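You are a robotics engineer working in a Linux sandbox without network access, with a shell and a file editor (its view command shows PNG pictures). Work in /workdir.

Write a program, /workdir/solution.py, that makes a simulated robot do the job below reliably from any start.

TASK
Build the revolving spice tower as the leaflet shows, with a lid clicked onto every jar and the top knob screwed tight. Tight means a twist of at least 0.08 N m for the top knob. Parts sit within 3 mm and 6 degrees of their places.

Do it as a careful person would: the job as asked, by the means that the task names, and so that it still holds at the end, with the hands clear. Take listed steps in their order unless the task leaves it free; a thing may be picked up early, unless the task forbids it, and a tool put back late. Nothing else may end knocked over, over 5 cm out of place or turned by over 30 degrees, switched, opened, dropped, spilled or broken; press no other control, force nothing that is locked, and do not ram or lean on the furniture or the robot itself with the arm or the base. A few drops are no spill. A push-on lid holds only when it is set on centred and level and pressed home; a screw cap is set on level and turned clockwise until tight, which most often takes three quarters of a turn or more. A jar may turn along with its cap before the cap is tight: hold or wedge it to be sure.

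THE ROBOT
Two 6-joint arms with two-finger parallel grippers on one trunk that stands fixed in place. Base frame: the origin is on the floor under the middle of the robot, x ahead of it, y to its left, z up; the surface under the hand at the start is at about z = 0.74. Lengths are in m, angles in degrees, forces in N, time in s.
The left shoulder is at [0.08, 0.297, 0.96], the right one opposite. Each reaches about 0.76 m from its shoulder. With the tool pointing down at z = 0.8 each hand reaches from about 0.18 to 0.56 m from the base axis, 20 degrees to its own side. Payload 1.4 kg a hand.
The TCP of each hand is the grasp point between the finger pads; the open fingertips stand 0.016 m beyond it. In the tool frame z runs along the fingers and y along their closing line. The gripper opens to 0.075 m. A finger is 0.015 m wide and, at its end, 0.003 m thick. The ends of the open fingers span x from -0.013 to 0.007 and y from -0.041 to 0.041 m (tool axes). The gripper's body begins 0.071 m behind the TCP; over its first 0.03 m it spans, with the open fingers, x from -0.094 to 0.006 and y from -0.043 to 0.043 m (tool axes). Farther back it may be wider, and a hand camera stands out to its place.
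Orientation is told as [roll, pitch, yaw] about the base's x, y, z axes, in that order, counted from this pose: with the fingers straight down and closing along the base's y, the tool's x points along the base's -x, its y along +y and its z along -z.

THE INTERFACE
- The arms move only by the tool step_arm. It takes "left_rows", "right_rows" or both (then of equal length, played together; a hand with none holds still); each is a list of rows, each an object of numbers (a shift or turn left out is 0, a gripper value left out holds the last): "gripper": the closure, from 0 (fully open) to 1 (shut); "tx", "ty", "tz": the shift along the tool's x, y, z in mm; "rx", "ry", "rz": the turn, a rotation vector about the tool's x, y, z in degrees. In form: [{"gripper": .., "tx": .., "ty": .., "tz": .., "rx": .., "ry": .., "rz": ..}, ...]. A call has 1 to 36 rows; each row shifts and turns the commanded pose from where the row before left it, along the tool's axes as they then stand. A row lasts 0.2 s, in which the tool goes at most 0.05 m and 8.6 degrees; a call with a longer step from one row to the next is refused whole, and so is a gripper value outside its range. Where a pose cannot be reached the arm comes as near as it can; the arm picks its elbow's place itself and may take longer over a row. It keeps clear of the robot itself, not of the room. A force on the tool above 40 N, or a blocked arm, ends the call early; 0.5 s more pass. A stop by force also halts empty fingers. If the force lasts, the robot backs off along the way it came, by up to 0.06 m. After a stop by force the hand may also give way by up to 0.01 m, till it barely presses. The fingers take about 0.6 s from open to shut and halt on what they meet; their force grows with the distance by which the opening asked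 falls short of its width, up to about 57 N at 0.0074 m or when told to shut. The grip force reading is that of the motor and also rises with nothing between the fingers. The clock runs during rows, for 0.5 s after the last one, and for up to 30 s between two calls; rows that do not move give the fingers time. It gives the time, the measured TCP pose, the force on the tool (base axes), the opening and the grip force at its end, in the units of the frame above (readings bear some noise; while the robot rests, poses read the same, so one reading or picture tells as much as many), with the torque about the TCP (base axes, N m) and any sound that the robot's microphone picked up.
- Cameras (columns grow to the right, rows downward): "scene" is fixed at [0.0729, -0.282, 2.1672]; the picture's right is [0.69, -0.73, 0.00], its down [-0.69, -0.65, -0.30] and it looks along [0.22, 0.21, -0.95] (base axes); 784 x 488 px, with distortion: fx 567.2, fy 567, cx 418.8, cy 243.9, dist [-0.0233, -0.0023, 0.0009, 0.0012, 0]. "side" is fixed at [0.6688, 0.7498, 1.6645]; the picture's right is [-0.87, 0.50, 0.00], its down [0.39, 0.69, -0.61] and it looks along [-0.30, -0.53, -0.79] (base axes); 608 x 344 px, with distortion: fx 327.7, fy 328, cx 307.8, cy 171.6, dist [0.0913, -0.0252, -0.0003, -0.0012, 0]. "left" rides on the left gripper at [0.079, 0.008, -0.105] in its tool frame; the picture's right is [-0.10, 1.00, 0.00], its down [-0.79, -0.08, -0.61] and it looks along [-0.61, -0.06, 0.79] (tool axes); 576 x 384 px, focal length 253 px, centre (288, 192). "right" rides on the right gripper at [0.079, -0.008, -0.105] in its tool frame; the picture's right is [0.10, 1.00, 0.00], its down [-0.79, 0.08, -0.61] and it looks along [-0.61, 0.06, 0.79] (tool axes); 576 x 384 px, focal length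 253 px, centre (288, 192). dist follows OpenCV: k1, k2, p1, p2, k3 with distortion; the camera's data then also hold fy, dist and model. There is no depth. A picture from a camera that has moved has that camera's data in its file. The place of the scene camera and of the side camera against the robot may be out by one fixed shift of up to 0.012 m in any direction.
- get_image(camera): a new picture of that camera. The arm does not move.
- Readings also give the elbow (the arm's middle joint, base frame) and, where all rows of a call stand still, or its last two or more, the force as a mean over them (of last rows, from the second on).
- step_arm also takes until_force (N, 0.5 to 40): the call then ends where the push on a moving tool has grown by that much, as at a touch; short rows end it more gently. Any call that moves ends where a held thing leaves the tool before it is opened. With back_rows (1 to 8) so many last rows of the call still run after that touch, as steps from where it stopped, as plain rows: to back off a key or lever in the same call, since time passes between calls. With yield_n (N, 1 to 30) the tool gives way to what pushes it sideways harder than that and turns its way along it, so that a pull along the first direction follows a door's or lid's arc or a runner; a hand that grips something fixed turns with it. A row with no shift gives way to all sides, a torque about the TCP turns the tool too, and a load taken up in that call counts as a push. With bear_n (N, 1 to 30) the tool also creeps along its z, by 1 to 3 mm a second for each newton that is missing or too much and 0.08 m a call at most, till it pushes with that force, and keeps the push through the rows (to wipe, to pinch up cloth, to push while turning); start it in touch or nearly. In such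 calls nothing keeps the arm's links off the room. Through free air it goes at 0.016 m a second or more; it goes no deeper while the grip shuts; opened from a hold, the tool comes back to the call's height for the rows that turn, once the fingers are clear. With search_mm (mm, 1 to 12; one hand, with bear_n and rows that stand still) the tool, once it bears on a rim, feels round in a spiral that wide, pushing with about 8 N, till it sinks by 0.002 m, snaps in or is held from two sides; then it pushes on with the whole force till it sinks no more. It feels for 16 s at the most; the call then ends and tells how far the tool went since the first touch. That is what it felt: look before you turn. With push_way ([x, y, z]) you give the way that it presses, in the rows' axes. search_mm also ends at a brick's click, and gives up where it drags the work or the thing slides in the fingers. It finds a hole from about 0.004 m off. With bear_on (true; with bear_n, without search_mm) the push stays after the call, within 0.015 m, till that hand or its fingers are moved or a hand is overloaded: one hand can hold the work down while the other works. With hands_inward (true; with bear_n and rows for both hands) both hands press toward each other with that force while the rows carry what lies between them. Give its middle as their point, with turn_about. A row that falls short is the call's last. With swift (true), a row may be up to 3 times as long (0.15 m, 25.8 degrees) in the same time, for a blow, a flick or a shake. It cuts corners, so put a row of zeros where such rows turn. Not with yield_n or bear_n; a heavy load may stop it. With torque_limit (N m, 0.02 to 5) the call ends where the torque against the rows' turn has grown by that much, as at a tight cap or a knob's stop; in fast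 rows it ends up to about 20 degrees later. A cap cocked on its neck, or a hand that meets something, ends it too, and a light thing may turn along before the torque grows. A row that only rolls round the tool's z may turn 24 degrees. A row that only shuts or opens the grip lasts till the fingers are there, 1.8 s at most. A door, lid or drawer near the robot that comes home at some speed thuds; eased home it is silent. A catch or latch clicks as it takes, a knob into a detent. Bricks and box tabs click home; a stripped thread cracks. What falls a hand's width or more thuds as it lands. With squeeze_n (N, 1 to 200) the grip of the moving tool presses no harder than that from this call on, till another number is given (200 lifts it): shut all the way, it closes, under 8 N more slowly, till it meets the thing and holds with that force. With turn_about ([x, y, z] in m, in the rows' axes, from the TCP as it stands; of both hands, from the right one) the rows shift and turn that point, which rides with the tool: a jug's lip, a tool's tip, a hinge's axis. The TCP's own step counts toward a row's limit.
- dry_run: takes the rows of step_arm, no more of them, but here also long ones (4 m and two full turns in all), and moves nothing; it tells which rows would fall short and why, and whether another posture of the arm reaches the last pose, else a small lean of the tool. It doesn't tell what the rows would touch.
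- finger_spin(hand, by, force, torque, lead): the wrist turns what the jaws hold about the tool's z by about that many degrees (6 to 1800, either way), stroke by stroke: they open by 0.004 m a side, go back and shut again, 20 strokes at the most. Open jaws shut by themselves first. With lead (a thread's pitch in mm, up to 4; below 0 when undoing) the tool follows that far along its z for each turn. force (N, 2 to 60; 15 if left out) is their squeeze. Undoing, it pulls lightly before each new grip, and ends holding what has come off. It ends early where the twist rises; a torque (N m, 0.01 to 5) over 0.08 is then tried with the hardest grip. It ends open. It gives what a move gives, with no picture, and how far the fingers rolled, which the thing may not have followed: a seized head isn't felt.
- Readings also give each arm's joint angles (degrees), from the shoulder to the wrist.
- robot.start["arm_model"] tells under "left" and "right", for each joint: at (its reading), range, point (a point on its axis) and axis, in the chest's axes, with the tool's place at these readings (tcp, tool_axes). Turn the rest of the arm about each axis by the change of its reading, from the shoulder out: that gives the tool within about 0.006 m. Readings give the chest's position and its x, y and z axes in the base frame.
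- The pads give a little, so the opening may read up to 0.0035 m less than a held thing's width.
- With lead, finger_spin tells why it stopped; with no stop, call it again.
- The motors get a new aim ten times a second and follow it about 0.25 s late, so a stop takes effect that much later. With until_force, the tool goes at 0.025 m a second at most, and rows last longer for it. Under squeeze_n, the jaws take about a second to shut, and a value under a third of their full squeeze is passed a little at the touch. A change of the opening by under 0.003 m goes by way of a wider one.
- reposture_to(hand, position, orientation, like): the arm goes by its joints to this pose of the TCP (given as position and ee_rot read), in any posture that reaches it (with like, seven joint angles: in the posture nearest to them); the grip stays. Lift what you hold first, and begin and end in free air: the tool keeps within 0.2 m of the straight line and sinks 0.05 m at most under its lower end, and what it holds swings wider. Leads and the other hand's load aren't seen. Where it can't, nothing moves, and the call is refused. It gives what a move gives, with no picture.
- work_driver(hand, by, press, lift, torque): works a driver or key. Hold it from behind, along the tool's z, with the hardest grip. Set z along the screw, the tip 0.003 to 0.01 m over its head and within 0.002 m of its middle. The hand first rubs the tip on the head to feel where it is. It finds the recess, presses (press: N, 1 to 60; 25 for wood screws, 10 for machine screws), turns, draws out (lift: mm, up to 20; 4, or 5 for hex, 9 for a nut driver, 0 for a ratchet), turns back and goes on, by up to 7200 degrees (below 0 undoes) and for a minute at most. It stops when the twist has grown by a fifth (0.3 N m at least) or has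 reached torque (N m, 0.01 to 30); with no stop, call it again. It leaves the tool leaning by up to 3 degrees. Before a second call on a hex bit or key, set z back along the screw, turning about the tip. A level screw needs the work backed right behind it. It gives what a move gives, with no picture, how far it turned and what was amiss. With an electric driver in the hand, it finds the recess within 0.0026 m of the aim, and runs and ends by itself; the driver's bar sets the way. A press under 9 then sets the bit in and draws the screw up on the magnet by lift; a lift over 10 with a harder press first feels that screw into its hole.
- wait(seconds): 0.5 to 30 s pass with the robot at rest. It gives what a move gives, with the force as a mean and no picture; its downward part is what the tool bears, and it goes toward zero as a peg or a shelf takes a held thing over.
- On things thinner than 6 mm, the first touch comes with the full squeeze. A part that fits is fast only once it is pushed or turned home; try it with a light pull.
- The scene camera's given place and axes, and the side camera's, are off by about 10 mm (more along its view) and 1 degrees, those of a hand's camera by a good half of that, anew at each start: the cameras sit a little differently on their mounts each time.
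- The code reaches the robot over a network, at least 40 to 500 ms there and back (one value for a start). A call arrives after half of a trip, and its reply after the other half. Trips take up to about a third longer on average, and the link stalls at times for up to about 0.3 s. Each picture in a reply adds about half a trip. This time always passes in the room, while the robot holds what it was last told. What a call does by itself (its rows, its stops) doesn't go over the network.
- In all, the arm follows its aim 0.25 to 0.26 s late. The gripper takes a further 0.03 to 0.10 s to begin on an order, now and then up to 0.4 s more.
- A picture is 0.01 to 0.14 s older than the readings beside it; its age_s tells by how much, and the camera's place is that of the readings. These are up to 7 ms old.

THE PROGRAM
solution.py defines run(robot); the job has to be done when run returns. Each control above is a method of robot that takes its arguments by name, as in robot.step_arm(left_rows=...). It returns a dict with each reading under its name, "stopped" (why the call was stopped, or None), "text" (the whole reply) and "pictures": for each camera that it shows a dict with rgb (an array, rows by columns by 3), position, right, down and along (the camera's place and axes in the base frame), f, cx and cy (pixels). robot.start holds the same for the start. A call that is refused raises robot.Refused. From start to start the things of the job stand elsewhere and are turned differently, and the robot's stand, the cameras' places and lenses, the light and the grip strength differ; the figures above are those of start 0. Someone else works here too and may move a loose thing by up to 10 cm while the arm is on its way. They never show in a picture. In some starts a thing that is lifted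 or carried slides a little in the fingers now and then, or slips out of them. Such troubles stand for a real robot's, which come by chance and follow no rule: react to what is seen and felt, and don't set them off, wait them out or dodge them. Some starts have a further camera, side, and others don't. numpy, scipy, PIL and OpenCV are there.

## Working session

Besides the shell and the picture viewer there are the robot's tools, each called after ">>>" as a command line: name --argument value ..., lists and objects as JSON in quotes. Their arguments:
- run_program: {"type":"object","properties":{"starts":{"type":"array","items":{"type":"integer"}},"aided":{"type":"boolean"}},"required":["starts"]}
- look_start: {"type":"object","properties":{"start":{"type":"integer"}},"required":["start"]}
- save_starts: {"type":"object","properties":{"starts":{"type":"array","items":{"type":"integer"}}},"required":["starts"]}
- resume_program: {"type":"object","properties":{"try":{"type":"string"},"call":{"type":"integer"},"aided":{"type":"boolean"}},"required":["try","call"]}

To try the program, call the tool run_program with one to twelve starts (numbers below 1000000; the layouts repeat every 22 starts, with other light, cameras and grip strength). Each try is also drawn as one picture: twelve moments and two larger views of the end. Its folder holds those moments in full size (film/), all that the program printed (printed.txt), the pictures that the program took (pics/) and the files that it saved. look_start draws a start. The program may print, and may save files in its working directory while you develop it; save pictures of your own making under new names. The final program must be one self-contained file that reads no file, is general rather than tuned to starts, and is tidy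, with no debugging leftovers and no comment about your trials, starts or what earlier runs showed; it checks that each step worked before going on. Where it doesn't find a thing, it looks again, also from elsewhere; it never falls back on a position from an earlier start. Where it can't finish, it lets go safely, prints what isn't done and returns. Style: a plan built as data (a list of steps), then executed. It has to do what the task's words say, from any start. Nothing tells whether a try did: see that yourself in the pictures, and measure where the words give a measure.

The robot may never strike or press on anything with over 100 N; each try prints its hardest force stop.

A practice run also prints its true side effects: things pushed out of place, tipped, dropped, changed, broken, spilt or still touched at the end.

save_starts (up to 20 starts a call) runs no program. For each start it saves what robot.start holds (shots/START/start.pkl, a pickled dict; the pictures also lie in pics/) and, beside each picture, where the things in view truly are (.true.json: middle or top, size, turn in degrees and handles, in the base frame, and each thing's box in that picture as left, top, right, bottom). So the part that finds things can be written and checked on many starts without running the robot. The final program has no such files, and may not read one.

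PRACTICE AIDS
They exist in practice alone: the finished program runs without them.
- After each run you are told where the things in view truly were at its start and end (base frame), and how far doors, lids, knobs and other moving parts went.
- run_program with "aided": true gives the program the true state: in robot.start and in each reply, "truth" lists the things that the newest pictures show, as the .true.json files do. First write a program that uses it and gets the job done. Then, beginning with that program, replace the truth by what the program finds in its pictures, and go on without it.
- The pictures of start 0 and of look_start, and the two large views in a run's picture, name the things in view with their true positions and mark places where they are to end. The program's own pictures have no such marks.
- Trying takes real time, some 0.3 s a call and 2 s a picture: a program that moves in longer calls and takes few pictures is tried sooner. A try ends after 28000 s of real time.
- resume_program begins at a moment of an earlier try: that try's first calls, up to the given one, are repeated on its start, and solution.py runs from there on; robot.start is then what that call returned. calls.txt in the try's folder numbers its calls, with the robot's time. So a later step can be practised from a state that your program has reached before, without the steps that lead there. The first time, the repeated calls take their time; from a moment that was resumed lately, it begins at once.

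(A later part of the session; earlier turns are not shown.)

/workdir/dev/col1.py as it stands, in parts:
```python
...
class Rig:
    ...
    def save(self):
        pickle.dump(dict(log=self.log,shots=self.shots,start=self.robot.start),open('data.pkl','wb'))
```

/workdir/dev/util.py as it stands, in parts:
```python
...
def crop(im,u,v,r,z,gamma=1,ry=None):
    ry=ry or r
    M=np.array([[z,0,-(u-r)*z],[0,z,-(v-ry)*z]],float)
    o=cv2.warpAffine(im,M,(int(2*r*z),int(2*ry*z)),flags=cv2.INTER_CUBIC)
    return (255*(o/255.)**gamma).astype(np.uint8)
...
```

View /tmp/m.png

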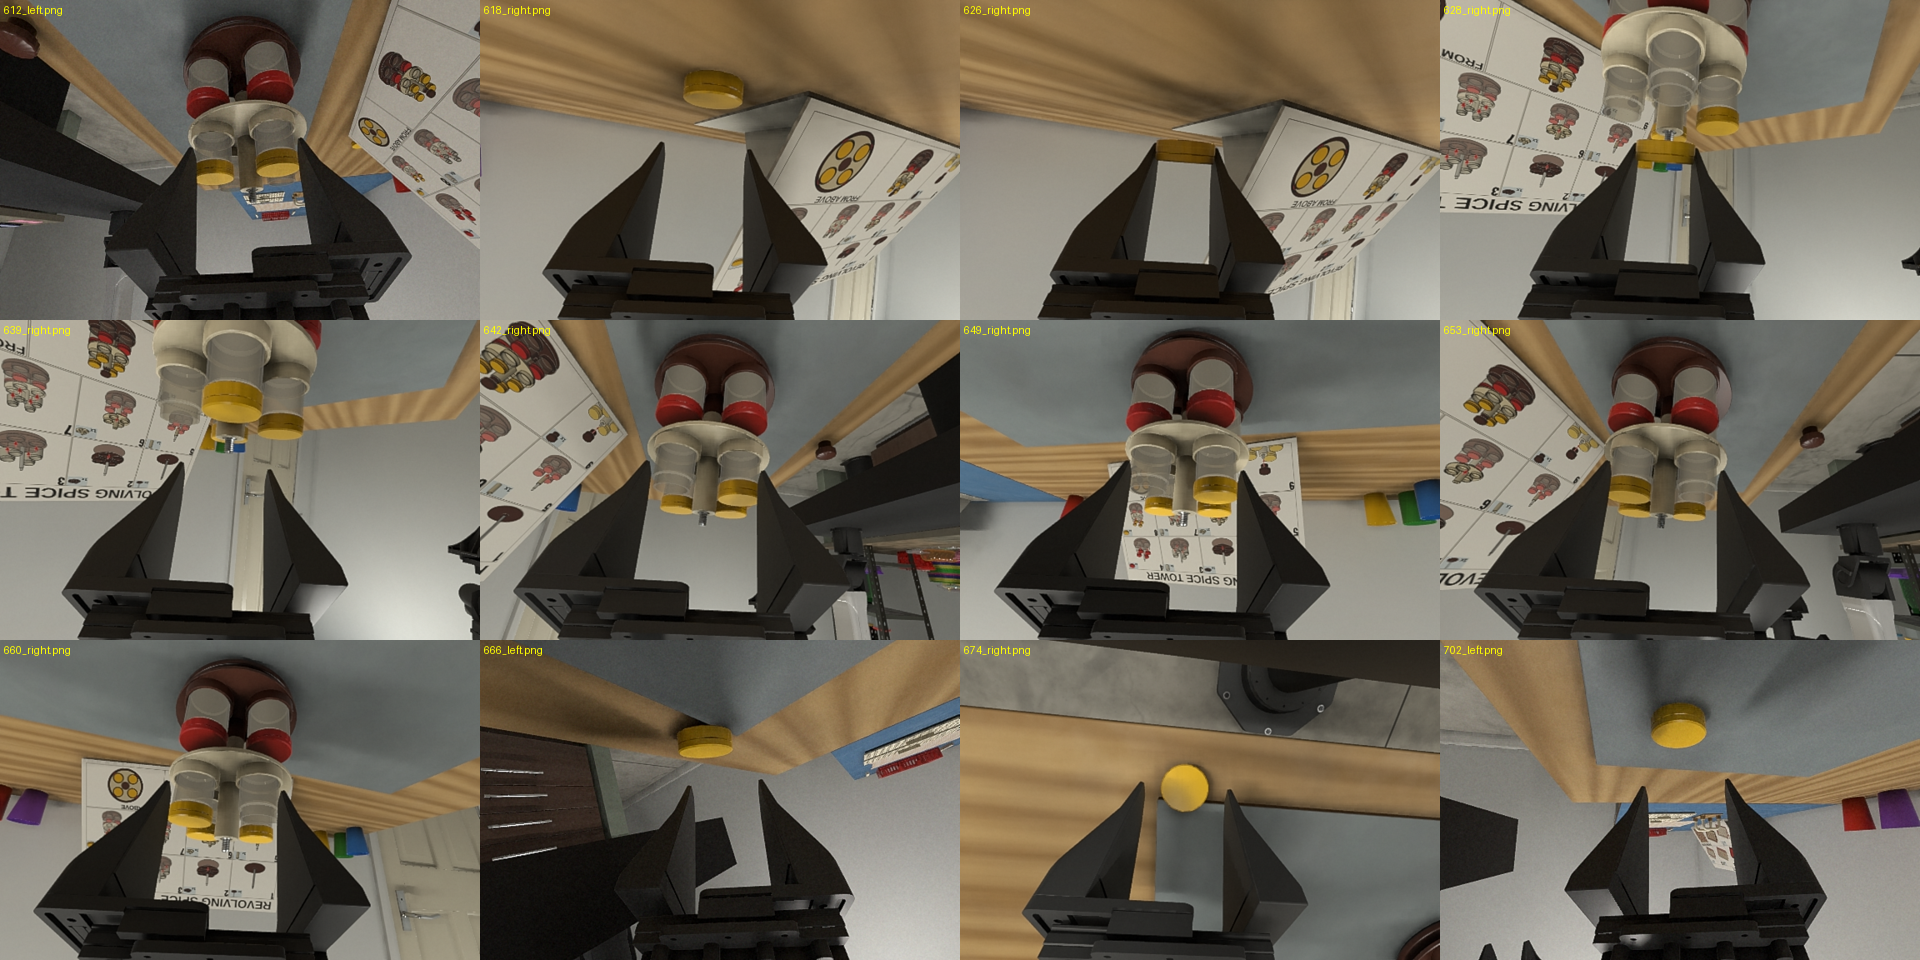

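```bash
cd /workdir; python3 -c "
from PIL import Image, ImageDraw
fs=['runs/032_start223/film/09_1496s.png','runs/032_start223/pics/723_scene.png']
W=Image.new('RGB',(1400,700))
for i,f in enumerate(fs):
    im=Image.open(f); print(im.size); s=im.size[0]/784
    W.paste(im.crop([int(v*s) for v in (375,175,515,315)]).resize((700,700),Image.LANCZOS),(700*i,0))
W.save('/tmp/m.png')
"; for n in 660_right 666_left 674_right 683_right 690_right 702_left 708_left 710_left; do echo $n $(cat runs/032_start223/pics/$n.json | cut -c1-140); done; cat src/bench.py src/space.py
```

```text
(640, 400)
(784, 488)
660_right {"position": [0.2506, -0.0149, 0.9639], "right": [-0.3151, 0.9465, -0.0695], "down": [0.3763, 0.1919, 0.9064], "along": [0.8713, 0.2596, -0.
666_left {"position": [0.3034, -0.2105, 0.8269], "right": [0.8024, -0.5177, 0.297], "down": [-0.3108, 0.0625, 0.9484], "along": [-0.5095, -0.8533, -0
674_right {"position": [0.2032, -0.3281, 0.9234], "right": [-0.1291, 0.9884, 0.0795], "down": [0.9401, 0.0965, 0.3269], "along": [0.3154, 0.117, -0.94
683_right {"position": [0.3401, -0.1668, 0.9414], "right": [-0.9911, 0.0165, 0.1316], "down": [0.0284, 0.9956, 0.089], "along": [-0.1295, 0.0919, -0.9
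690_right {"position": [0.3148, -0.2467, 0.9344], "right": [0.3974, 0.9144, 0.0774], "down": [0.9131, -0.4024, 0.0655], "along": [0.091, 0.0446, -0.99
702_left {"position": [0.2659, -0.1276, 0.8424], "right": [0.9344, 0.3556, 0.0218], "down": [0.0346, -0.1515, 0.9879], "along": [0.3545, -0.9223, -0.
708_left {"position": [0.264, -0.1224, 0.8366], "right": [0.9353, 0.3525, 0.0322], "down": [0.0304, -0.1706, 0.9848], "along": [0.3526, -0.9202, -0.1
710_left {"position": [0.2934, 0.1129, 1.0114], "right": [0.4914, 0.8705, 0.029], "down": [0.3145, -0.2085, 0.9261], "along": [0.8121, -0.446, -0.376

# ---------------------------------------------------------------- the bench and what lies on it

# Places to look at: ahead of the mat's middle, to the arm's own side, and the turn of the view in degrees.
SURVEY = ((-0.18, 0.46, 20), (0.02, 0.48, -20), (0.2, 0.38, 10), (0.12, 0.18, -20),
          (-0.02, 0.25, 25), (-0.19, 0.27, -20), (-0.19, 0.06, 15), (0.02, 0.0, 0))
TOWER_ROOM = Shape("room for the tower", "brown", 0, [(0, 0, 130, 0, 0, 180)])


def sight_axes(arm, ray, steepness=1.0):
    """Axes of which x and y cross a line of sight, y as the fingers close; a small steepness lays x flatter."""
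    closing = arm.T[:3, 1]
    depth = unit(np.cross(np.cross(closing, ray) * (1, 1, steepness), closing))
    return np.c_[np.cross(closing, depth), closing, depth]


class Bench:
    """The two arms, and what they know of the things before them."""

    def __init__(self, robot):
        self.link = Link(robot)
        self.arms = {hand: Arm(self.link, hand) for hand in SIDE}
        self.parts, self.traces = [], []
        self.site = self.overhead = self.out = None

    def space(self, *without):
        return Space(self.site, [part for part in self.parts if part not in without])

    def loose(self, shape=None):
        held = [arm.held for arm in self.arms.values()]
        return [part for part in self.parts if part.seat is None and part not in held and shape in (None, part.shape)]

    @property
    def holder(self):
        return next((arm for arm in self.arms.values() if arm.held), None)

    def lack(self, shape):
        return shape.count - sum(part.shape is shape for part in self.parts)

    def missing(self):
        return [shape for shape in SHAPES for _ in range(self.lack(shape))]

    def forget(self, part):
        """Gives a part up as lost, and notes where to look for it first."""
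        DEBUG("FORGET", part.shape.name, part.place)
        self.parts.remove(part)
        self.traces.append(part.place)

    @staticmethod
    def rest(arm):
        side = SIDE[arm.hand]
        return solve_joints(arm.hand, tool_pose((0.12, 0.56 * side, 1.0), math.radians(75) * side, math.radians(10)))

    def go(self, arm, q, space=None):
        """Takes an arm, with what it holds, to these joint angles; the other one makes way first."""
        if self.out not in (None, arm):
            self.park()
        self.out = arm
        arm.travel((space or self.space(arm.held)).route(arm, q, laden_balls(arm)))

    def park(self, space=None):
        if self.out:
            self.go(self.out, self.rest(self.out), space)
            self.out.synchronise()
            self.out = None

    def look(self, arm):
        view = arm.look()
        arm.calibration.cover_hand(view, arm.gap + 0.008 * bool(arm.held))
        if arm.held:
            arm.held.T = arm.T @ arm.hold
        return view

    def look_down(self):
        picture = self.link.picture("scene")
        view = View("scene", picture, wood_gains([np.float32(picture["rgb"])]))
        view.T = (self.overhead or view).T
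        return view

    def tour(self, arm, space, sights):
        """The hand's views of these places, each given with the turn from which it is seen."""
        views = []
        for place, turn in sights:
            if (q := viewpoint(arm, space, place, math.radians(turn) * SIDE[arm.hand])) is not None:
                self.go(arm, q, space)
                views.append(arm.look())
        return views

    @staticmethod
    def round_trip(arm, mat):
        return [(apply(mat.T, (ahead, aside * SIDE[arm.hand], 0)), turn) for ahead, aside, turn in SURVEY]

    def survey(self):
        """Looks the bench over from both hands, calibrates the arms on what they see and finds the parts."""
        for arm in self.arms.values():
            arm.follow(np.linspace(arm.q, self.rest(arm), 20)[1:])
            arm.synchronise(0.02)
        overhead = self.look_down()
        mat = find_mat(overhead)
        if mat is None:
            raise Trouble("the mat is not to be seen")
        space, views = Space(Site(overhead, mat), [Part(TOWER_ROOM, mat.T)]), [overhead]
        for arm in self.arms.values():
            own = self.tour(arm, space, self.round_trip(arm, mat))
            self.park(space)
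            arm.gains = wood_gains([view.image for view in own])
            arm.calibration.fit_mount(own)
            for view in own:
                view.image *= arm.gains
                view.T = arm.calibration.tool(view.q, view.drive) @ arm.calibration.mount
                arm.calibration.cover_hand(view, FULL_GAP)
            views += own
        survey = Survey(views, {hand: arm.calibration for hand, arm in self.arms.items()}, mat)
        survey.begin(overhead)
        self.site, self.overhead = Site(overhead, mat), overhead
        for view in views:
            self.site.cover_leaflet(view)
        self.parts = find_parts(self.site, views, self.missing())
        survey.polish({part: self.site.slack(part) for part in self.parts}, (4, 3, 2.5))
        DEBUG("survey", len(views), len(self.parts))

    def search(self, *doubted):
        """Looks for the missing parts, and for more of the doubted shapes: where they last were, or else all over.

        Gives the views that it took.
        """
        views, traces, self.traces = [], self.traces, []
        for arm in sorted(self.arms.values(), key=lambda arm: arm is not self.out):
            sights = [(np.r_[place[:2] + shift, MAT_Z], turn) for place in traces if place[1] * SIDE[arm.hand] > 0
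                      for shift, turn in (((0.03, 0), 30), ((-0.07, 0), 0), ((0.03, 0), -30))]
            if sights or not traces:
                arm.fingers(FULL_GAP)
                for view in self.tour(arm, self.space(), sights or self.round_trip(arm, self.site.mat)):
                    arm.calibration.cover_hand(view, FULL_GAP)
                    views.append(view)
        self.park()
        views.append(self.look_down())
        for view in views:
            self.site.cover_leaflet(view)
        KEEP(self, views)
        for part in self.loose():
            near = [view for view in best_views(views, part.middle) if np.linalg.norm(view.eye - part.middle) < 0.45]
            if len(near) > 1 and match(part, near, self.parts, level_shifts(0.003, MM)).max() < FAINT:
                DEBUG("not confirmed", part.shape.name, part.place)
                self.parts.remove(part)
        found = find_parts(self.site, views, [*self.missing(), *doubted], self.parts)
        self.parts += found
        DEBUG("search", len(views), [(p.shape.name, p.place.round(3).tolist(), p.axis.round(2).tolist()) for p in found], [s.name for s in self.missing()])
        return views

    def see_loose(self, arm, part):
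        """Corrects a part's pose by a close view, or gives the part up where the view does not show it."""
        view, others = self.look(arm), self.space(part).parts
        DUMP(self, "loose", view, part=self.parts.index(part))
        axes, line = sight_axes(arm, part.middle - view.eye, 0.15), np.arange(-7, 8) * MM
        guesses, scores = [Part(part.shape.dulled(), T) for T in (part.T, *part.rivals)], []
        for guess in guesses:
            slide_to_match(guess, [view], others, grid(line, line, [0]) @ axes.T)
            if len(part.shape.pockets) or abs(guess.axis[2]) < 0.7:
                fit_pose(guess, [view], others, (0.001, 0.001, FIRM, FIRM, FIRM, 0.05))
            score = fit_pose(guess, [view], others, (0.002, 0.002, FIRM, FIRM, FIRM, FIRM),
                             frame=pose(axes, guess.place))
            scores.append(score + (upturned(guess, view) if guess.upside_down else 0))
        best = np.argmax(scores)
        DEBUG("hover", part.shape.name, scores[best], (difference(guesses[best].T, part.T)[:3] @ level_axes(arm.T) * 1e3).round(1), *["%.2f@%.2f" % (s, g.axis[2]) for s, g in zip(scores, guesses) if part.rivals])
        if scores[0] < 0.55: SNAP(view, [guesses[best]], "hover")
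        if scores[best] < FAINT:
            self.forget(part)
            raise Trouble(f"the {part.shape.name} is no longer where it was")
        part.T, part.rivals = guesses[best].T, []
        if best:
            raise Trouble(f"the {part.shape.name} lies otherwise than it seemed to")

    def see_held(self, arm):
        """Measures how the held part sits in the fingers; it may have slid or swung between them.

        Only a tall part's sides tell how far it is from the camera.
        """
        if arm.empty:
            raise Trouble(f"the {arm.held.shape.name} has left the fingers")
        view, part = self.look(arm), Part(arm.held.shape.dulled(shaded=True), arm.held.T)
        DUMP(self, "held", view)
        tall = part.shape.height > 0.04
        axes, pads, others = sight_axes(arm, part.middle - view.eye), apply(arm.T, PAD), self.space(arm.held).parts
        slides, guesses = grid(np.arange(-14, 14.1, 0.7), [0], np.arange(-12, 13, 2)) * MM, []
        doubt = np.abs(slides) @ (8, 0, 10 if tall else 40) + (np.abs(slides) > 0.0041) @ (0.1, 0, 0.15)
        for swing in np.radians(np.arange(-60, 61, 3)):
            T = turned(part.T, pads, axes[:, 1] * swing)
            scores = match(Part(part.shape, T), [view], others, slides @ axes.T) - doubt
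            guesses.append((scores.max() - 0.25 * bool(swing) - 0.12 * abs(swing), 0.02 if swing else 0.0015,
                            shifted(T, axes @ slides[scores.argmax()])))
        _, play, part.T = max(guesses, key=lambda guess: guess[0])
        slack = (0.001, 0.0005, 0.001 if tall else 0.0001, 0.003, play, 0.003)
        score = fit_pose(part, [view], others, slack, frame=pose(axes, pads))
        DEBUG("held", score, (d := difference(part.T, arm.held.T).reshape(2, 3) @ level_axes(arm.T) * [[1e3], [57.3]]).ravel().round(1)[[0, 2, 4]], ERR(self, part, arm))
        if np.abs(d).max() > 3 or score < .4: SNAP(view, [part], "slid")
        arm.held.T, arm.hold = part.T, inverse(arm.T) @ part.T
        return view

    def free_spots(self, part, count):
        """Level places, well apart, where there is most room to put a part down."""
        mat, space = self.site.mat, self.space(part)
        spots = apply(mat.T, grid(np.arange(-0.27, 0.13, 0.02), np.arange(-0.5, 0.51, 0.02), [0]))
        spots[:, 2] = self.site.ground(spots)
        size = max(part.shape.radius, part.shape.height / 2)
        spots = spots[(np.abs(mat.depth(spots)) > size + 0.02) & (self.site.inside_table(spots) > size + 0.05)]
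        room = np.min([np.linalg.norm((spots - middle)[:, :2], axis=1) - min(extent, 0.08)
                       for middle, extent in zip(space.middles, space.sizes)], 0) - size
        remoteness = np.hypot(spots[:, 0] - 0.4, spots[:, 1] / 2)
        liking = np.minimum(room, 0.07) + 0.01 * (spots[:, 2] == MAT_Z) - 0.03 * remoteness
        chosen = []
        for spot in spots[room > 0.012][np.argsort(-liking[room > 0.012])]:
            if len(chosen) < count and all(np.linalg.norm(spot - other) > 0.07 for other in chosen):
                chosen.append(spot)
        return chosen

# ---------------------------------------------------------------- keeping clear

JOINT_MARGIN = math.radians(3)
CHEST_CORNER, SHOULDER_RADIUS, SHOULDER_TOP = np.array([0.171, 0.435, 0.863]), 0.068, 1.025


def finger_balls():
    """Balls (x, y, z, radius) that fill a finger whose inner face is at y = 0."""
    balls = []
    for z in (14.5, 11, 7, 3, -2, -7, -13, -20, -28, -37, -47, -58):
        radius = np.interp(z, (-52, -16, -8, 14), (25, 10, 7, 3)) / 2
        back = np.interp(z, (-70, 12, 16), (-88, -9, -5))
        xs = np.linspace(back + radius, 6 - radius, int((6 - back) / max(1.3 * radius, 4)) + 1)
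        balls += [(x, radius, z, radius) for x in xs]
    return np.array(balls) * MM


FINGER_BALLS = finger_balls()
PALM_BALLS = MM * np.vstack([grid(np.linspace(-87, -1, 10), np.linspace(-36, 36, 9), [-71], [7]),
                             grid([-74, -44, -14], [-25, 0, 25], [-92], [20]), grid([-44], [0], [-125, -166], [42])])
CAMERA_BALLS = MM * np.vstack([grid([89], [-4, 8, 20], [-121], [11.5]), grid([70], [0, 16], [-107], [17]),
                               np.linspace((50, 6, -107, 18), (0, 0, -110, 12), 4)])


def part_balls(shape):
    """Points on a part's outside, as balls without size."""
    rings = [(x, y, outer, z) for x, y, outer, _, bottom, top in shape.tubes
             for z in np.linspace(bottom, top, 2 + int((top - bottom) / 0.015))]
    return np.array([(x + r * math.cos(a), y + r * math.sin(a), z, 0) for x, y, r, z in rings
                     for a in np.linspace(0, 2 * np.pi, 8 + int(r / 0.003), endpoint=False)])


def moved_balls(T, balls):
    return np.hstack([apply(T, balls[:, :3]), balls[:, 3:]])


def hand_balls(hand, gap):
    finger = FINGER_BALLS + (0, gap / 2, 0, 0)
    return np.vstack([finger, finger * (1, -1, 1, 1), PALM_BALLS, CAMERA_BALLS * (1, SIDE[hand], 1, 1)])


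def laden_balls(arm):
    """The balls of a hand as it is, with what it holds."""
    balls = hand_balls(arm.hand, arm.gap)
    return np.vstack([balls, moved_balls(arm.hold, part_balls(arm.held.shape))]) if arm.held else balls


def room_from_chest(hand, q, balls):
    """How far the hand is from where the robot itself would halt it."""
    x, y, z = apply(chain(hand, q)[0], balls[:, :3]).T
    box = np.array([x, np.abs(y), z]) - CHEST_CORNER[:, None]
    column = np.array([np.hypot(x - 0.065, np.abs(y) - 0.3) - SHOULDER_RADIUS, z - SHOULDER_TOP])
    return min((np.linalg.norm(np.maximum(beyond, 0), axis=0) - balls[:, 3]).min() for beyond in (box, column))


def distance_to(part, points):
    local = apply(inverse(part.T), points)[:, None]
    x, y, outer, inner, bottom, top = part.shape.tubes.T
    radial = np.hypot(local[..., 0] - x, local[..., 1] - y)
    aside = np.maximum(radial - outer, np.where(inner > 0, inner, -1) - radial)
    above = np.maximum(local[..., 2] - top, bottom - local[..., 2])
    return (np.hypot(np.maximum(aside, 0), np.maximum(above, 0)) + np.minimum(np.maximum(aside, above), 0)).min(1)


class Space:
    """The room that the table, the leaflet and these parts leave to an arm."""

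    def __init__(self, site, parts):
        self.site, self.parts = site, list(parts)
        self.middles = np.array([part.middle for part in self.parts]).reshape(-1, 3)
        self.sizes = np.array([math.hypot(part.shape.radius, part.shape.height / 2) for part in self.parts])

    def headroom(self, balls):
        """The least distance from the balls to the table and the mat."""
        points = balls[:, :3]
        surfaces = (self.site.behind_front(points), TABLE_Z), (self.site.mat.depth(points), MAT_Z)
        distances = [np.where(inside > 0, points[:, 2] - level, np.hypot(inside, np.maximum(points[:, 2] - level, 0)))
                     for inside, level in surfaces]
        return (np.minimum(*distances) - balls[:, 3]).min()

    def room(self, balls, enough=0.04):
        """The least distance from the balls to the leaflet and the parts."""
        points, radii = balls[:, :3], balls[:, 3]
        x, y, z = apply(inverse(self.site.leaflet), points).T
        back, height = LEAFLET_PROFILE[1]
        off_face = (z * back - x * height) / math.hypot(back, height)
        distances = [np.max([off_face, -x, np.abs(y) - LEAFLET_HALF, z - height], 0)]
        low, high = (points - radii[:, None]).min(0), (points + radii[:, None]).max(0)
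        near = np.linalg.norm(self.middles - self.middles.clip(low, high), axis=1) < self.sizes + enough
        distances += [distance_to(self.parts[k], points) for k in np.nonzero(near)[0]]
        return min(enough, (np.min(distances, 0) - radii).min())

    def body(self, arm, q, balls):
        """The hand's balls and those of the forearm, where they are at these joint angles."""
        values = arm.calibration.values
        joints = apply(arm.calibration.seat(*values), chain(arm.hand, q + values[:6])[1])
        forearm = np.hstack([np.linspace(joints[2], joints[3], 6), np.full((6, 1), 0.042)])
        return np.vstack([moved_balls(arm.calibration.tool(q), balls), forearm])

    def clearance(self, arm, q, balls):
        body = self.body(arm, q, balls)
        return min(self.room(body), self.headroom(body), room_from_chest(arm.hand, q, balls) + 0.005)

    def route(self, arm, goal, balls, margin=0.025):
        """Joint angles through which the arm gets to the goal without touching anything."""
        ends = [arm.q, goal]
        nodes = ends + [q for end in ends for q in retreats(arm.hand, end) if self.clearance(arm, q, balls) > margin]
        room = [min(margin, self.clearance(arm, q, balls) - 0.003) for q in ends] + [margin] * len(nodes)
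        lengths = np.array([[np.linalg.norm((a - b) * (5, 4, 4, 2.5, 2, 1)) + 0.5 for a in nodes] for b in nodes])
        clear = set()
        while True:
            previous = dijkstra(lengths, indices=0, return_predecessors=True)[1]
            if previous[1] < 0:
                raise Trouble(f"there is no free way for the {arm.hand} arm")
            way = [1]
            while way[0]:
                way.insert(0, previous[way[0]])
            for i, j in (leg for leg in zip(way, way[1:]) if leg not in clear):
                shares = np.linspace(0, 1, 3 + int(lengths[i, j] / 0.2))[1:-1]
                needed = np.minimum(margin, np.minimum(room[i] + 0.02 * shares * lengths[i, j],
                                                       room[j] + 0.02 * (1 - shares) * lengths[i, j]))
                if any(self.clearance(arm, nodes[i] + share * (nodes[j] - nodes[i]), balls) < need
                       for share, need in zip(shares, needed)):
                    lengths[i, j] = lengths[j, i] = 0
                    break
                clear.add((i, j))
            else:
                return [nodes[k] for k in way[1:]]


def retreats(hand, q):
    """Joint angles with the tool raised, or drawn toward the shoulder, from where it is at q."""
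    T = chain(hand, q)[0]
    inward = unit((shoulder(hand) - T[:3, 3]) * (1, 1, 0))
    poses = [shifted(T, UP * up + inward * back)
             for up in (0.02, 0.05, 0.1, 0.16, 0.24) for back in (-0.05, 0, 0.06, 0.14)]
    raised = [q - np.radians([turn, lift, 0, 0, 0, 0])
              for lift, turn in ((12, 0), (25, 0), (25, 20), (25, -20), (45, 0))]
    return [q for q in [*(joint_angles(hand, T) for T in poses), *raised] if spare(q).min() > JOINT_MARGIN]
```

View /tmp/m.png

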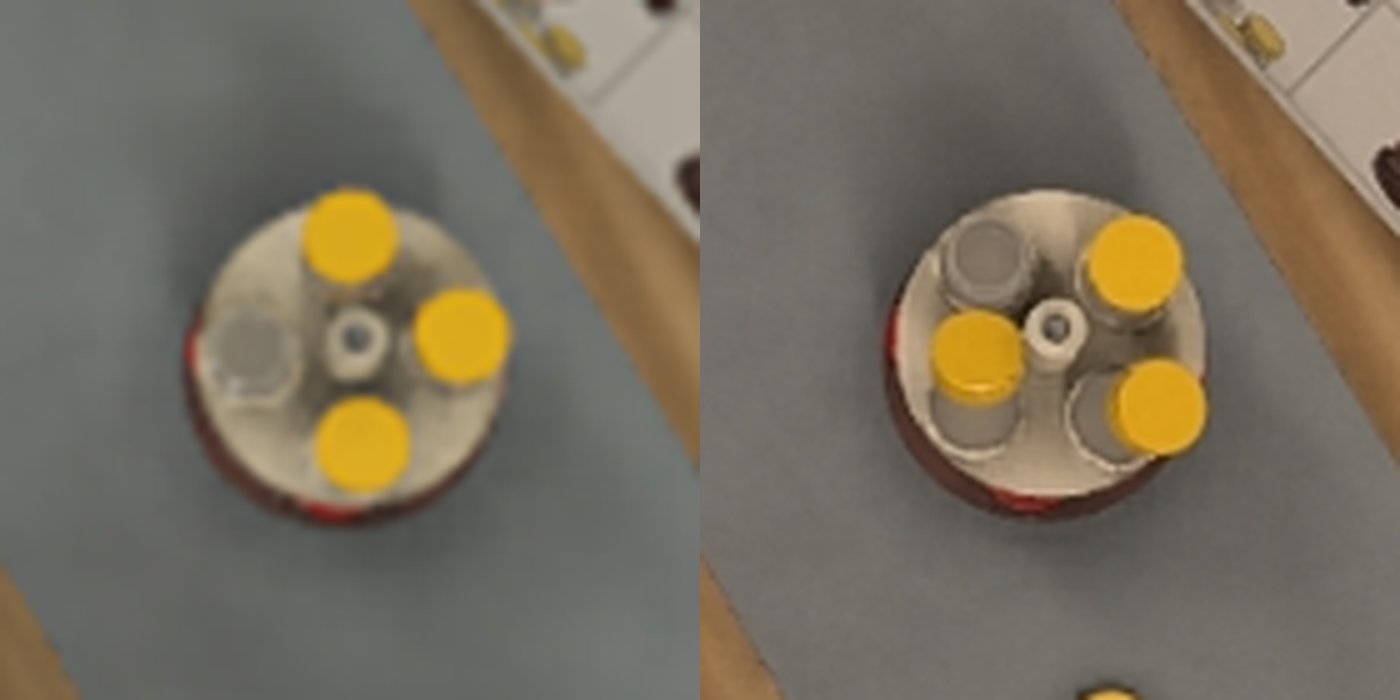

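```bash
cd /workdir; cat src/arm.py; cat dev/dbg.py | head -120; cat dev/main.py
```

```text
# ---------------------------------------------------------------- moving an arm

FRICTION = np.radians([0.24, 0.32, 0.32, 0.31, 0.37, 0.28])
FRICTION_BY_LOAD = np.radians([0, 0.048, 0.035, 0.03, 0.03, 0])


class Trouble(Exception):
    """A step did not go as it should."""


class Link:
    """The robot, its latest readings, and what it has heard since the list was last emptied."""

    def __init__(self, robot):
        self.robot, self.reply, self.sounds = robot, robot.start, []

    def ask(self, control, **arguments):
        try:
            reply = getattr(self.robot, control)(**arguments)
        except self.robot.Refused as refusal:
            raise Trouble(f"the robot refused a move: {refusal}") from None
        if reply.get("heard"):
            self.sounds.append(str(reply["heard"]))
        return reply

    def call(self, control, **arguments):
        self.reply = self.ask(control, **arguments)
        return self.reply

    def picture(self, camera):
        return self.ask("get_image", camera=camera)["pictures"][camera]

    @property
    def clicked(self):
        return any(word in sound for word in ("snap", "click") for sound in self.sounds)


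class Lag:
    """How far an arm's joints rest short of their aim, learnt from its moves by a Kalman filter.

    The values are a factor on each joint's friction, a steady offset for each joint, and the load in N.
    """

    DRIFT = np.r_[[0.01] * 6, [0.0005] * 6, 0]

    def __init__(self, hand):
        self.hand = hand
        self.values = np.r_[np.ones(6), np.zeros(7)]
        self.cover = np.diag(np.r_[[0.2] * 6, [0.002] * 6, 0] ** 2)

    def terms(self, q, way):
        friction = FRICTION + FRICTION_BY_LOAD * np.abs(gravity(self.hand, q))
        return np.c_[np.diag(way * friction), np.eye(6), jacobian(self.hand, q)[2] / STIFFNESS]

    def at(self, q, way):
        return self.terms(q, way) @ self.values

    def carry(self, weight):
        self.cover[-1, :] = self.cover[:, -1] = 0
        self.values[-1], self.cover[-1, -1] = weight, (0.5 * weight) ** 2

    def learn(self, q, way, lag, telling):
        self.cover += np.diag(self.DRIFT ** 2)
        for terms, seen in zip(self.terms(q, way)[telling], lag[telling]):
            miss = seen - terms @ self.values
            gain = self.cover @ terms / (terms @ self.cover @ terms + 0.002 ** 2 + miss ** 2 / 4)
            self.values += gain * miss
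            self.cover -= np.outer(gain, terms @ self.cover)


class Arm:
    """An arm, steered by the angles that its motors aim at; the aim leads each joint by its lag."""

    def __init__(self, link, hand):
        self.link, self.hand, self.gains = link, hand, 1
        self.command = read_pose(link.reply, hand)
        self.calibration = Calibration(hand, inverse(self.command) @ View(hand, link.reply["pictures"][hand]).T)
        self.aim, self.way, self.lag = self.q, np.zeros(6), Lag(hand)
        self.held = self.hold = self.width = None
        self.mishaps = []

    @property
    def q(self):
        return read_joints(self.link.reply, self.hand)

    @property
    def gap(self):
        return self.link.reply[self.hand + "_finger_gap"]

    @property
    def holds(self):
        """Whether the opening fits the part that should be in the fingers."""
        return -0.0055 < self.gap - self.width < 0.004

    @property
    def empty(self):
        return self.gap < self.width / 2

    @property
    def moment(self):
        return self.link.reply[self.hand + "_moment"]

    @property
    def T(self):
        q = self.q
        return self.calibration.tool(q, STIFFNESS * (self.aim - q))

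    def joints(self, T):
        q = self.calibration.joints(T, -0.02)
        if q is None:
            raise Trouble("a pose is out of reach")
        return q

    def synchronise(self, lift=0.0):
        """Makes the robot's aim a known one, at the start and after a stopped move."""
        aim = solve_joints(self.hand, shifted(chain(self.hand, self.q)[0], UP * lift), -0.1)
        self.aim, self.way = self.q if aim is None else aim, np.zeros(6)
        T = chain(self.hand, self.aim)[0]
        turn = Rotation.from_matrix(T[:3, :3] @ rot_y(math.pi)).as_euler("xyz", degrees=True)
        try:
            self.link.call("reposture_to", hand=self.hand, position=T[:3, 3].tolist(), orientation=turn.tolist(),
                           like=np.insert(np.degrees(self.aim), 2, 0).tolist())
        except Trouble:
            self.aim = self.q
        self.command = chain(self.hand, self.aim)[0]

    def play(self, aims):
        """Runs through these aims, a row to each, or more where the step is too long for one."""
        rows = []
        for aim in aims:
            for between in np.linspace(self.aim, aim, 2 + int(row_share(self.hand, self.aim, aim) / 0.9))[1:]:
                step = inverse(self.command) @ chain(self.hand, between)[0]
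                values = np.r_[step[:3, 3] / MM, np.degrees(rotvec(step[:3, :3]))].round(1)
                rows.append(dict(zip(("tx", "ty", "tz", "rx", "ry", "rz"), values.tolist())))
                self.command = self.command @ pose(rot(np.radians(values[3:])), values[:3] * MM)
            self.aim = aim
        for first in range(0, len(rows), 36):
            reply = self.link.call("step_arm", **{self.hand + "_rows": rows[first:first + 36]})
            if reply["stopped"] or "out of reach" in reply["text"]:
                DEBUG("TEXT", [l for l in reply["text"].split("\n") if "out of reach" in l], np.degrees(self.q))
                self.mishaps.append(self.calibration.tool(self.aim))
                self.synchronise(0.003)
                raise Trouble(f"the {self.hand} arm was stopped: {reply['stopped'] or 'out of reach'}")

    def fingers(self, gap, squeeze=200):
        rows = [{"gripper": float(np.clip(1 - gap / FULL_GAP, 0, 1))}]
        if self.link.call("step_arm", squeeze_n=squeeze, **{self.hand + "_rows": rows})["stopped"]:
            self.synchronise()

    def follow(self, path, press=0.0, down=0.0):
        """Leads the joints along a path; press is added to their aims, and the tool bears down by so many N."""
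        aims, turning = [], self.q
        for q in [*path, path[-1]]:
            moving = np.abs(q - turning) > 0.001
            self.way = np.where(moving, np.sign(q - turning), self.way)
            turning = np.where(moving, q, turning)
            aims.append(q + self.lag.at(q, self.way) + press - down * jacobian(self.hand, q)[2] / STIFFNESS)
        self.play(aims)

    def fly(self, path):
        """Follows a path through free air, and learns from where the joints come to rest."""
        before = self.q
        self.follow(path)
        q = self.q
        self.lag.learn(q, self.way, self.aim - q, (q - before) * self.way > 0.005)
        LAG(self, before)

    def travel(self, corners, pace=0.8):
        """Goes through these joint angles, easing in and out of each leg."""
        path = []
        for a, b in zip([self.q, *corners], corners):
            count = math.ceil(1.25 * row_share(self.hand, a, b, 6) / pace) + 1
            time = np.linspace(0, 1, count + 1)[1:]
            path += list(a + np.outer(0.55 * time + 0.45 * (1 - np.cos(np.pi * time)) / 2, b - a))
        self.fly(path)

    def line(self, start, end, step):
        """Joint angles along the straight way between two tool poses."""
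        twist = difference(end, start)
        count = math.ceil(max(np.linalg.norm(twist[:3]), 0.08 * np.linalg.norm(twist[3:]), 1e-6) / step)
        return [self.joints(nudged(start, twist * k / count)) for k in range(1, count + 1)]

    def glide(self, T, step=0.008):
        self.fly(self.line(self.T, T, step))

    def descend(self, T, tolerance, point=PAD, tries=4):
        """Comes down onto T, anew till this point of the tool is within tolerance (level, upward) of its place."""
        log = []
        for _ in range(tries):
            if apply(self.T, point)[2] < apply(T, point)[2] + 0.008:
                self.glide(shifted(T, UP * 0.014))
            self.glide(T, np.clip(np.linalg.norm(difference(T, self.T)[:3]) / 6, 0.003, 0.007))
            miss = apply(self.T, point) - apply(T, point)
            log.append((miss @ level_axes(T) * 1e3).round(1).tolist())
            if np.linalg.norm(miss[:2]) < tolerance[0] and abs(miss[2]) < tolerance[1]:
                break
        DEBUG("descend", log)
        if np.linalg.norm(miss) > 0.009:
            self.mishaps.append(T)
            self.bear()
            raise Trouble(f"something is in the way of the {self.hand} hand")

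    def feel(self, start, end, step, sway=0.0):
        """Goes from start to end in touch with something, circling by sway so that nothing sticks."""
        twist = difference(end, start)
        count = math.ceil(np.linalg.norm(twist[:3]) / step + 1e-6)
        poses = [shifted(nudged(start, twist * k / count), sway * (k < count) * rot_z(k * math.pi / 3)[0])
                 for k in range(1, count + 1)]
        self.follow([self.joints(T) for T in poses])

    def bear(self, press=0.0, rows=2):
        """Aims by press beyond where the joints are; with none, it takes the strain out of the arm."""
        self.way = np.zeros(6)
        self.play(np.linspace(self.aim, self.q + self.lag.at(self.q, self.way) + press, rows + 1)[1:])

    def press(self, point, forces):
        """Bears down on a point, ever harder, till something clicks."""
        way = unit(-UP + 0.25 * self.T[:3, 2] * (1, 1, 0))
        for force in forces:
            if self.link.clicked or np.linalg.norm(apply(self.T, PAD) - point) > 0.02:
                break
            self.bear(self.pushing(point, way * force), 3)
            DEBUG("press", force, (apply(self.T, PAD) - point) @ level_axes(self.T) * 1e3, self.link.sounds)
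        self.bear()

    def rates(self, point):
        """How a point that rides with the tool shifts and turns with each joint."""
        q = self.q
        J = jacobian(self.hand, q + self.calibration.values[:6])
        J[:3] += np.cross(J[3:].T, point - self.T[:3, 3]).T
        return J

    def pushing(self, point, force):
        """The press with which the hand bears on a point with this force."""
        return self.rates(point)[:3].T @ force / STIFFNESS

    def swinging(self, point, shift):
        """The turn of the soft wrist joints alone that moves a point by this shift, seen from above."""
        return np.r_[0, 0, 0, np.linalg.solve(self.rates(point)[:2, 3:5], shift[:2]), 0]

    def look(self):
        view = View(self.hand, self.link.picture(self.hand), self.gains)
        view.q = self.q
        view.drive = STIFFNESS * (self.aim - view.q)
        view.T = self.T @ self.calibration.mount
        return view


def level_axes(T):
    """Ahead, to the left and up, as the columns of a matrix, for a tool whose fingers close about level."""
    return rot_z(math.atan2(-T[0, 1], T[1, 1]))


def row_share(hand, a, b, pieces=1):
    """How many of the longest rows the way between two sets of joint angles takes."""
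    poses = [chain(hand, q)[0] for q in np.linspace(a, b, pieces + 1)]
    twists = np.array([difference(after, before) for before, after in zip(poses, poses[1:])])
    shift, turn = pieces * np.linalg.norm(twists.reshape(-1, 2, 3), axis=2).max(0)
    return max(shift / 0.05, turn / math.radians(8.6), np.abs(b - a).max() / math.radians(9))

import pickle, os, time, traceback
from PIL import Image
np.set_printoptions(precision=2, suppress=True, linewidth=200)
_B = []; CAP = [2700]
def DEBUG(*a):
    with open('log.txt', 'a') as f: print('%.0f' % _B[0].link.reply['t'] if _B else '', *[round(float(x),3) if isinstance(x,(float,np.floating)) else x for x in a], file=f)
def SAVE(bench, name, quiet=False, **more):
    st = dict(arms={h: dict(values=a.calibration.values, mount=a.calibration.mount, gains=a.gains, aim=a.aim, way=a.way, lag=a.lag.__dict__, command=a.command, width=a.width, hold=a.hold, held=bench.parts.index(a.held) if a.held else None) for h, a in bench.arms.items()},
              parts=[(p.shape.name, {k:v for k,v in p.__dict__.items() if k!='shape'}) for p in bench.parts], mat=bench.site.mat.T, site={k: v for k, v in bench.site.__dict__.items() if k != 'mat' and not (quiet and k == 'floor')},
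              out=bench.out.hand if bench.out else None, overhead=bench.overhead.T, t=bench.link.reply['t'], q=[a.q for a in bench.arms.values()], n=bench.link.robot.n, traces=bench.traces, **more)
    pickle.dump(st, open(name + '.pkl', 'wb')); quiet or DEBUG('=== saved', name, 'call', bench.link.robot.n)
def LOAD(bench, st):
    bench.site = Site.__new__(Site); bench.site.__dict__.update(st['site']); bench.site.mat = Mat(st['mat'])
    bench.parts = []; bench.traces = st.get('traces', [])
    for n, d in st['parts']:
        p = Part([s for s in SHAPES if s.name == n][0], None); p.__dict__.update(d); bench.parts.append(p)
    for h, d in st['arms'].items():
        a = bench.arms[h]; a.calibration.values, a.calibration.mount = d['values'], d['mount']
        a.gains, a.aim, a.way, a.hold, a.width = d['gains'], d['aim'], d['way'], d['hold'], d.get('width'); a.held = None if d['held'] is None else bench.parts[d['held']]
        a.lag.__dict__.update(d.get('lag', {})); a.command = d.get('command', chain(h, a.aim)[0])
    bench.out = bench.arms.get(st['out']); bench.overhead = View.__new__(View); bench.overhead.T = st['overhead']
def KEEP(bench, views):
    SAVE(bench, 'search%04.0f' % bench.link.reply['t'], views=[{**v.__dict__, 'image': v.image.astype(np.float16), 'free': v.free > .5} for v in views])
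def LAG(arm, before):
    with open('lag.pkl', 'ab') as f: pickle.dump((arm.hand, before, arm.q, arm.aim, arm.way, arm.held.shape.name if arm.held else None, arm.lag.values.copy()), f)
def LEAN(T):
    z = T[:3, 2] @ level_axes(T); return round(math.degrees(math.atan2(z[0], -z[2])))
class Counter:
    def __init__(self, robot): self.r = robot; self.n = 0; self.start = robot.start; self.Refused = robot.Refused; self.truth=None
    def __getattr__(self, k):
        def f(**kw):
            self.n += 1; r = getattr(self.r, k)(**kw)
            if r.get('t', 0) > CAP[0]: raise KeyError('time cap')
            self.truth = r.get('truth', self.truth)
            extra = {k: v for k, v in r.items() if k not in self.known and not k.startswith(('left', 'right', 'chest'))}
            if extra: DEBUG('EXTRA', extra)
            if k!='get_image' and not r['text'].startswith('t:'): DEBUG('TEXT', r['text'].split('\nt:')[0][:200])
            return r
        return f
    known = {'stops so far', 'taken', 'stopped', 'text', 't', 'truth', 'pictures'}
def TRUTH(bench, *names, near=None):
    bench.link.picture('scene')
    for t in bench.link.robot.truth or []:
        if any(n in t['name'] for n in names) and (near is None or np.linalg.norm(np.array(t['centre'][:2]) - near[:2]) < .1): DEBUG('  truth', t['name'], t['centre'], t['yaw'], t['tilt'], t['foot_top_z'])
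def SNAP(view, parts, name):
    o = cv2.resize(view.image.clip(0, 255).astype(np.uint8), None, fx=2, fy=2, interpolation=cv2.INTER_CUBIC)
    for p in parts:
        for w in view.project(apply(p.T, outline(p.shape, p.T, view, 4)[0])):
            w = np.clip(w * 2 + .5, -9999, 9999); cv2.circle(o, (int(w[0] * 16), int(w[1] * 16)), 12, (0, 255, 0), -1, cv2.LINE_AA, 4)
    Image.fromarray(o).save('s%04.0f_%s.jpg' % (_B[0].link.reply['t'], name.replace(' ', '_')), quality=88)
def DUMP(bench, kind, view, **more):
    if not DUMPING: return
    v = {**view.__dict__, 'image': cv2.imencode('.png', (view.image * .7).clip(0, 255).round().astype(np.uint8))[1], 'free': cv2.imencode('.png', (view.free > .5).astype(np.uint8))[1]}
    SAVE(bench, 'd%04.0f_%s' % (bench.link.reply['t'], kind), quiet=True, view=v, truth=bench.link.robot.truth, tool=bench.arms[view.camera].T if view.camera in bench.arms else None, **more)
DUMPING = True
def ERR(bench, part, arm):
    ts = [t for t in bench.link.robot.truth or [] if np.linalg.norm(np.array(t['centre']) - part.middle) < .02]
    if not ts: return ''
    t = min(ts, key=lambda t: np.linalg.norm(np.array(t['centre']) - part.middle))
    return 'err %s %.0f/%.0f' % (((np.array(t['centre']) - part.middle) @ level_axes(arm.T) * 1e3).round(), t['tilt'], math.degrees(math.acos(min(part.axis[2], 1))))

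def RESUME(b):
    import glob
    _B.append(b);t=b.link.reply['t']
    if t>1:
        for f in sorted(glob.glob('/workdir/runs/*/p*.pkl'),reverse=True):
            st=pickle.load(open(f,'rb'))
            if 'q' in st and abs(st['t']-t)<40 and np.abs(np.array(st['q'])-[a.q for a in b.arms.values()]).max()<.004: break
        else: raise ValueError('no state')
        LOAD(b,st);b.link.robot.n=st['n'];DEBUG('resumed',f,st['t'])
_run=run
def run(robot):
    if robot.start['t']>1: robot.start.setdefault('pictures',{}).update({h:robot.get_image(camera=h)['pictures'][h] for h in SIDE})
    try: _run(Counter(robot));DEBUG('END')
    except BaseException: DEBUG(traceback.format_exc())
```

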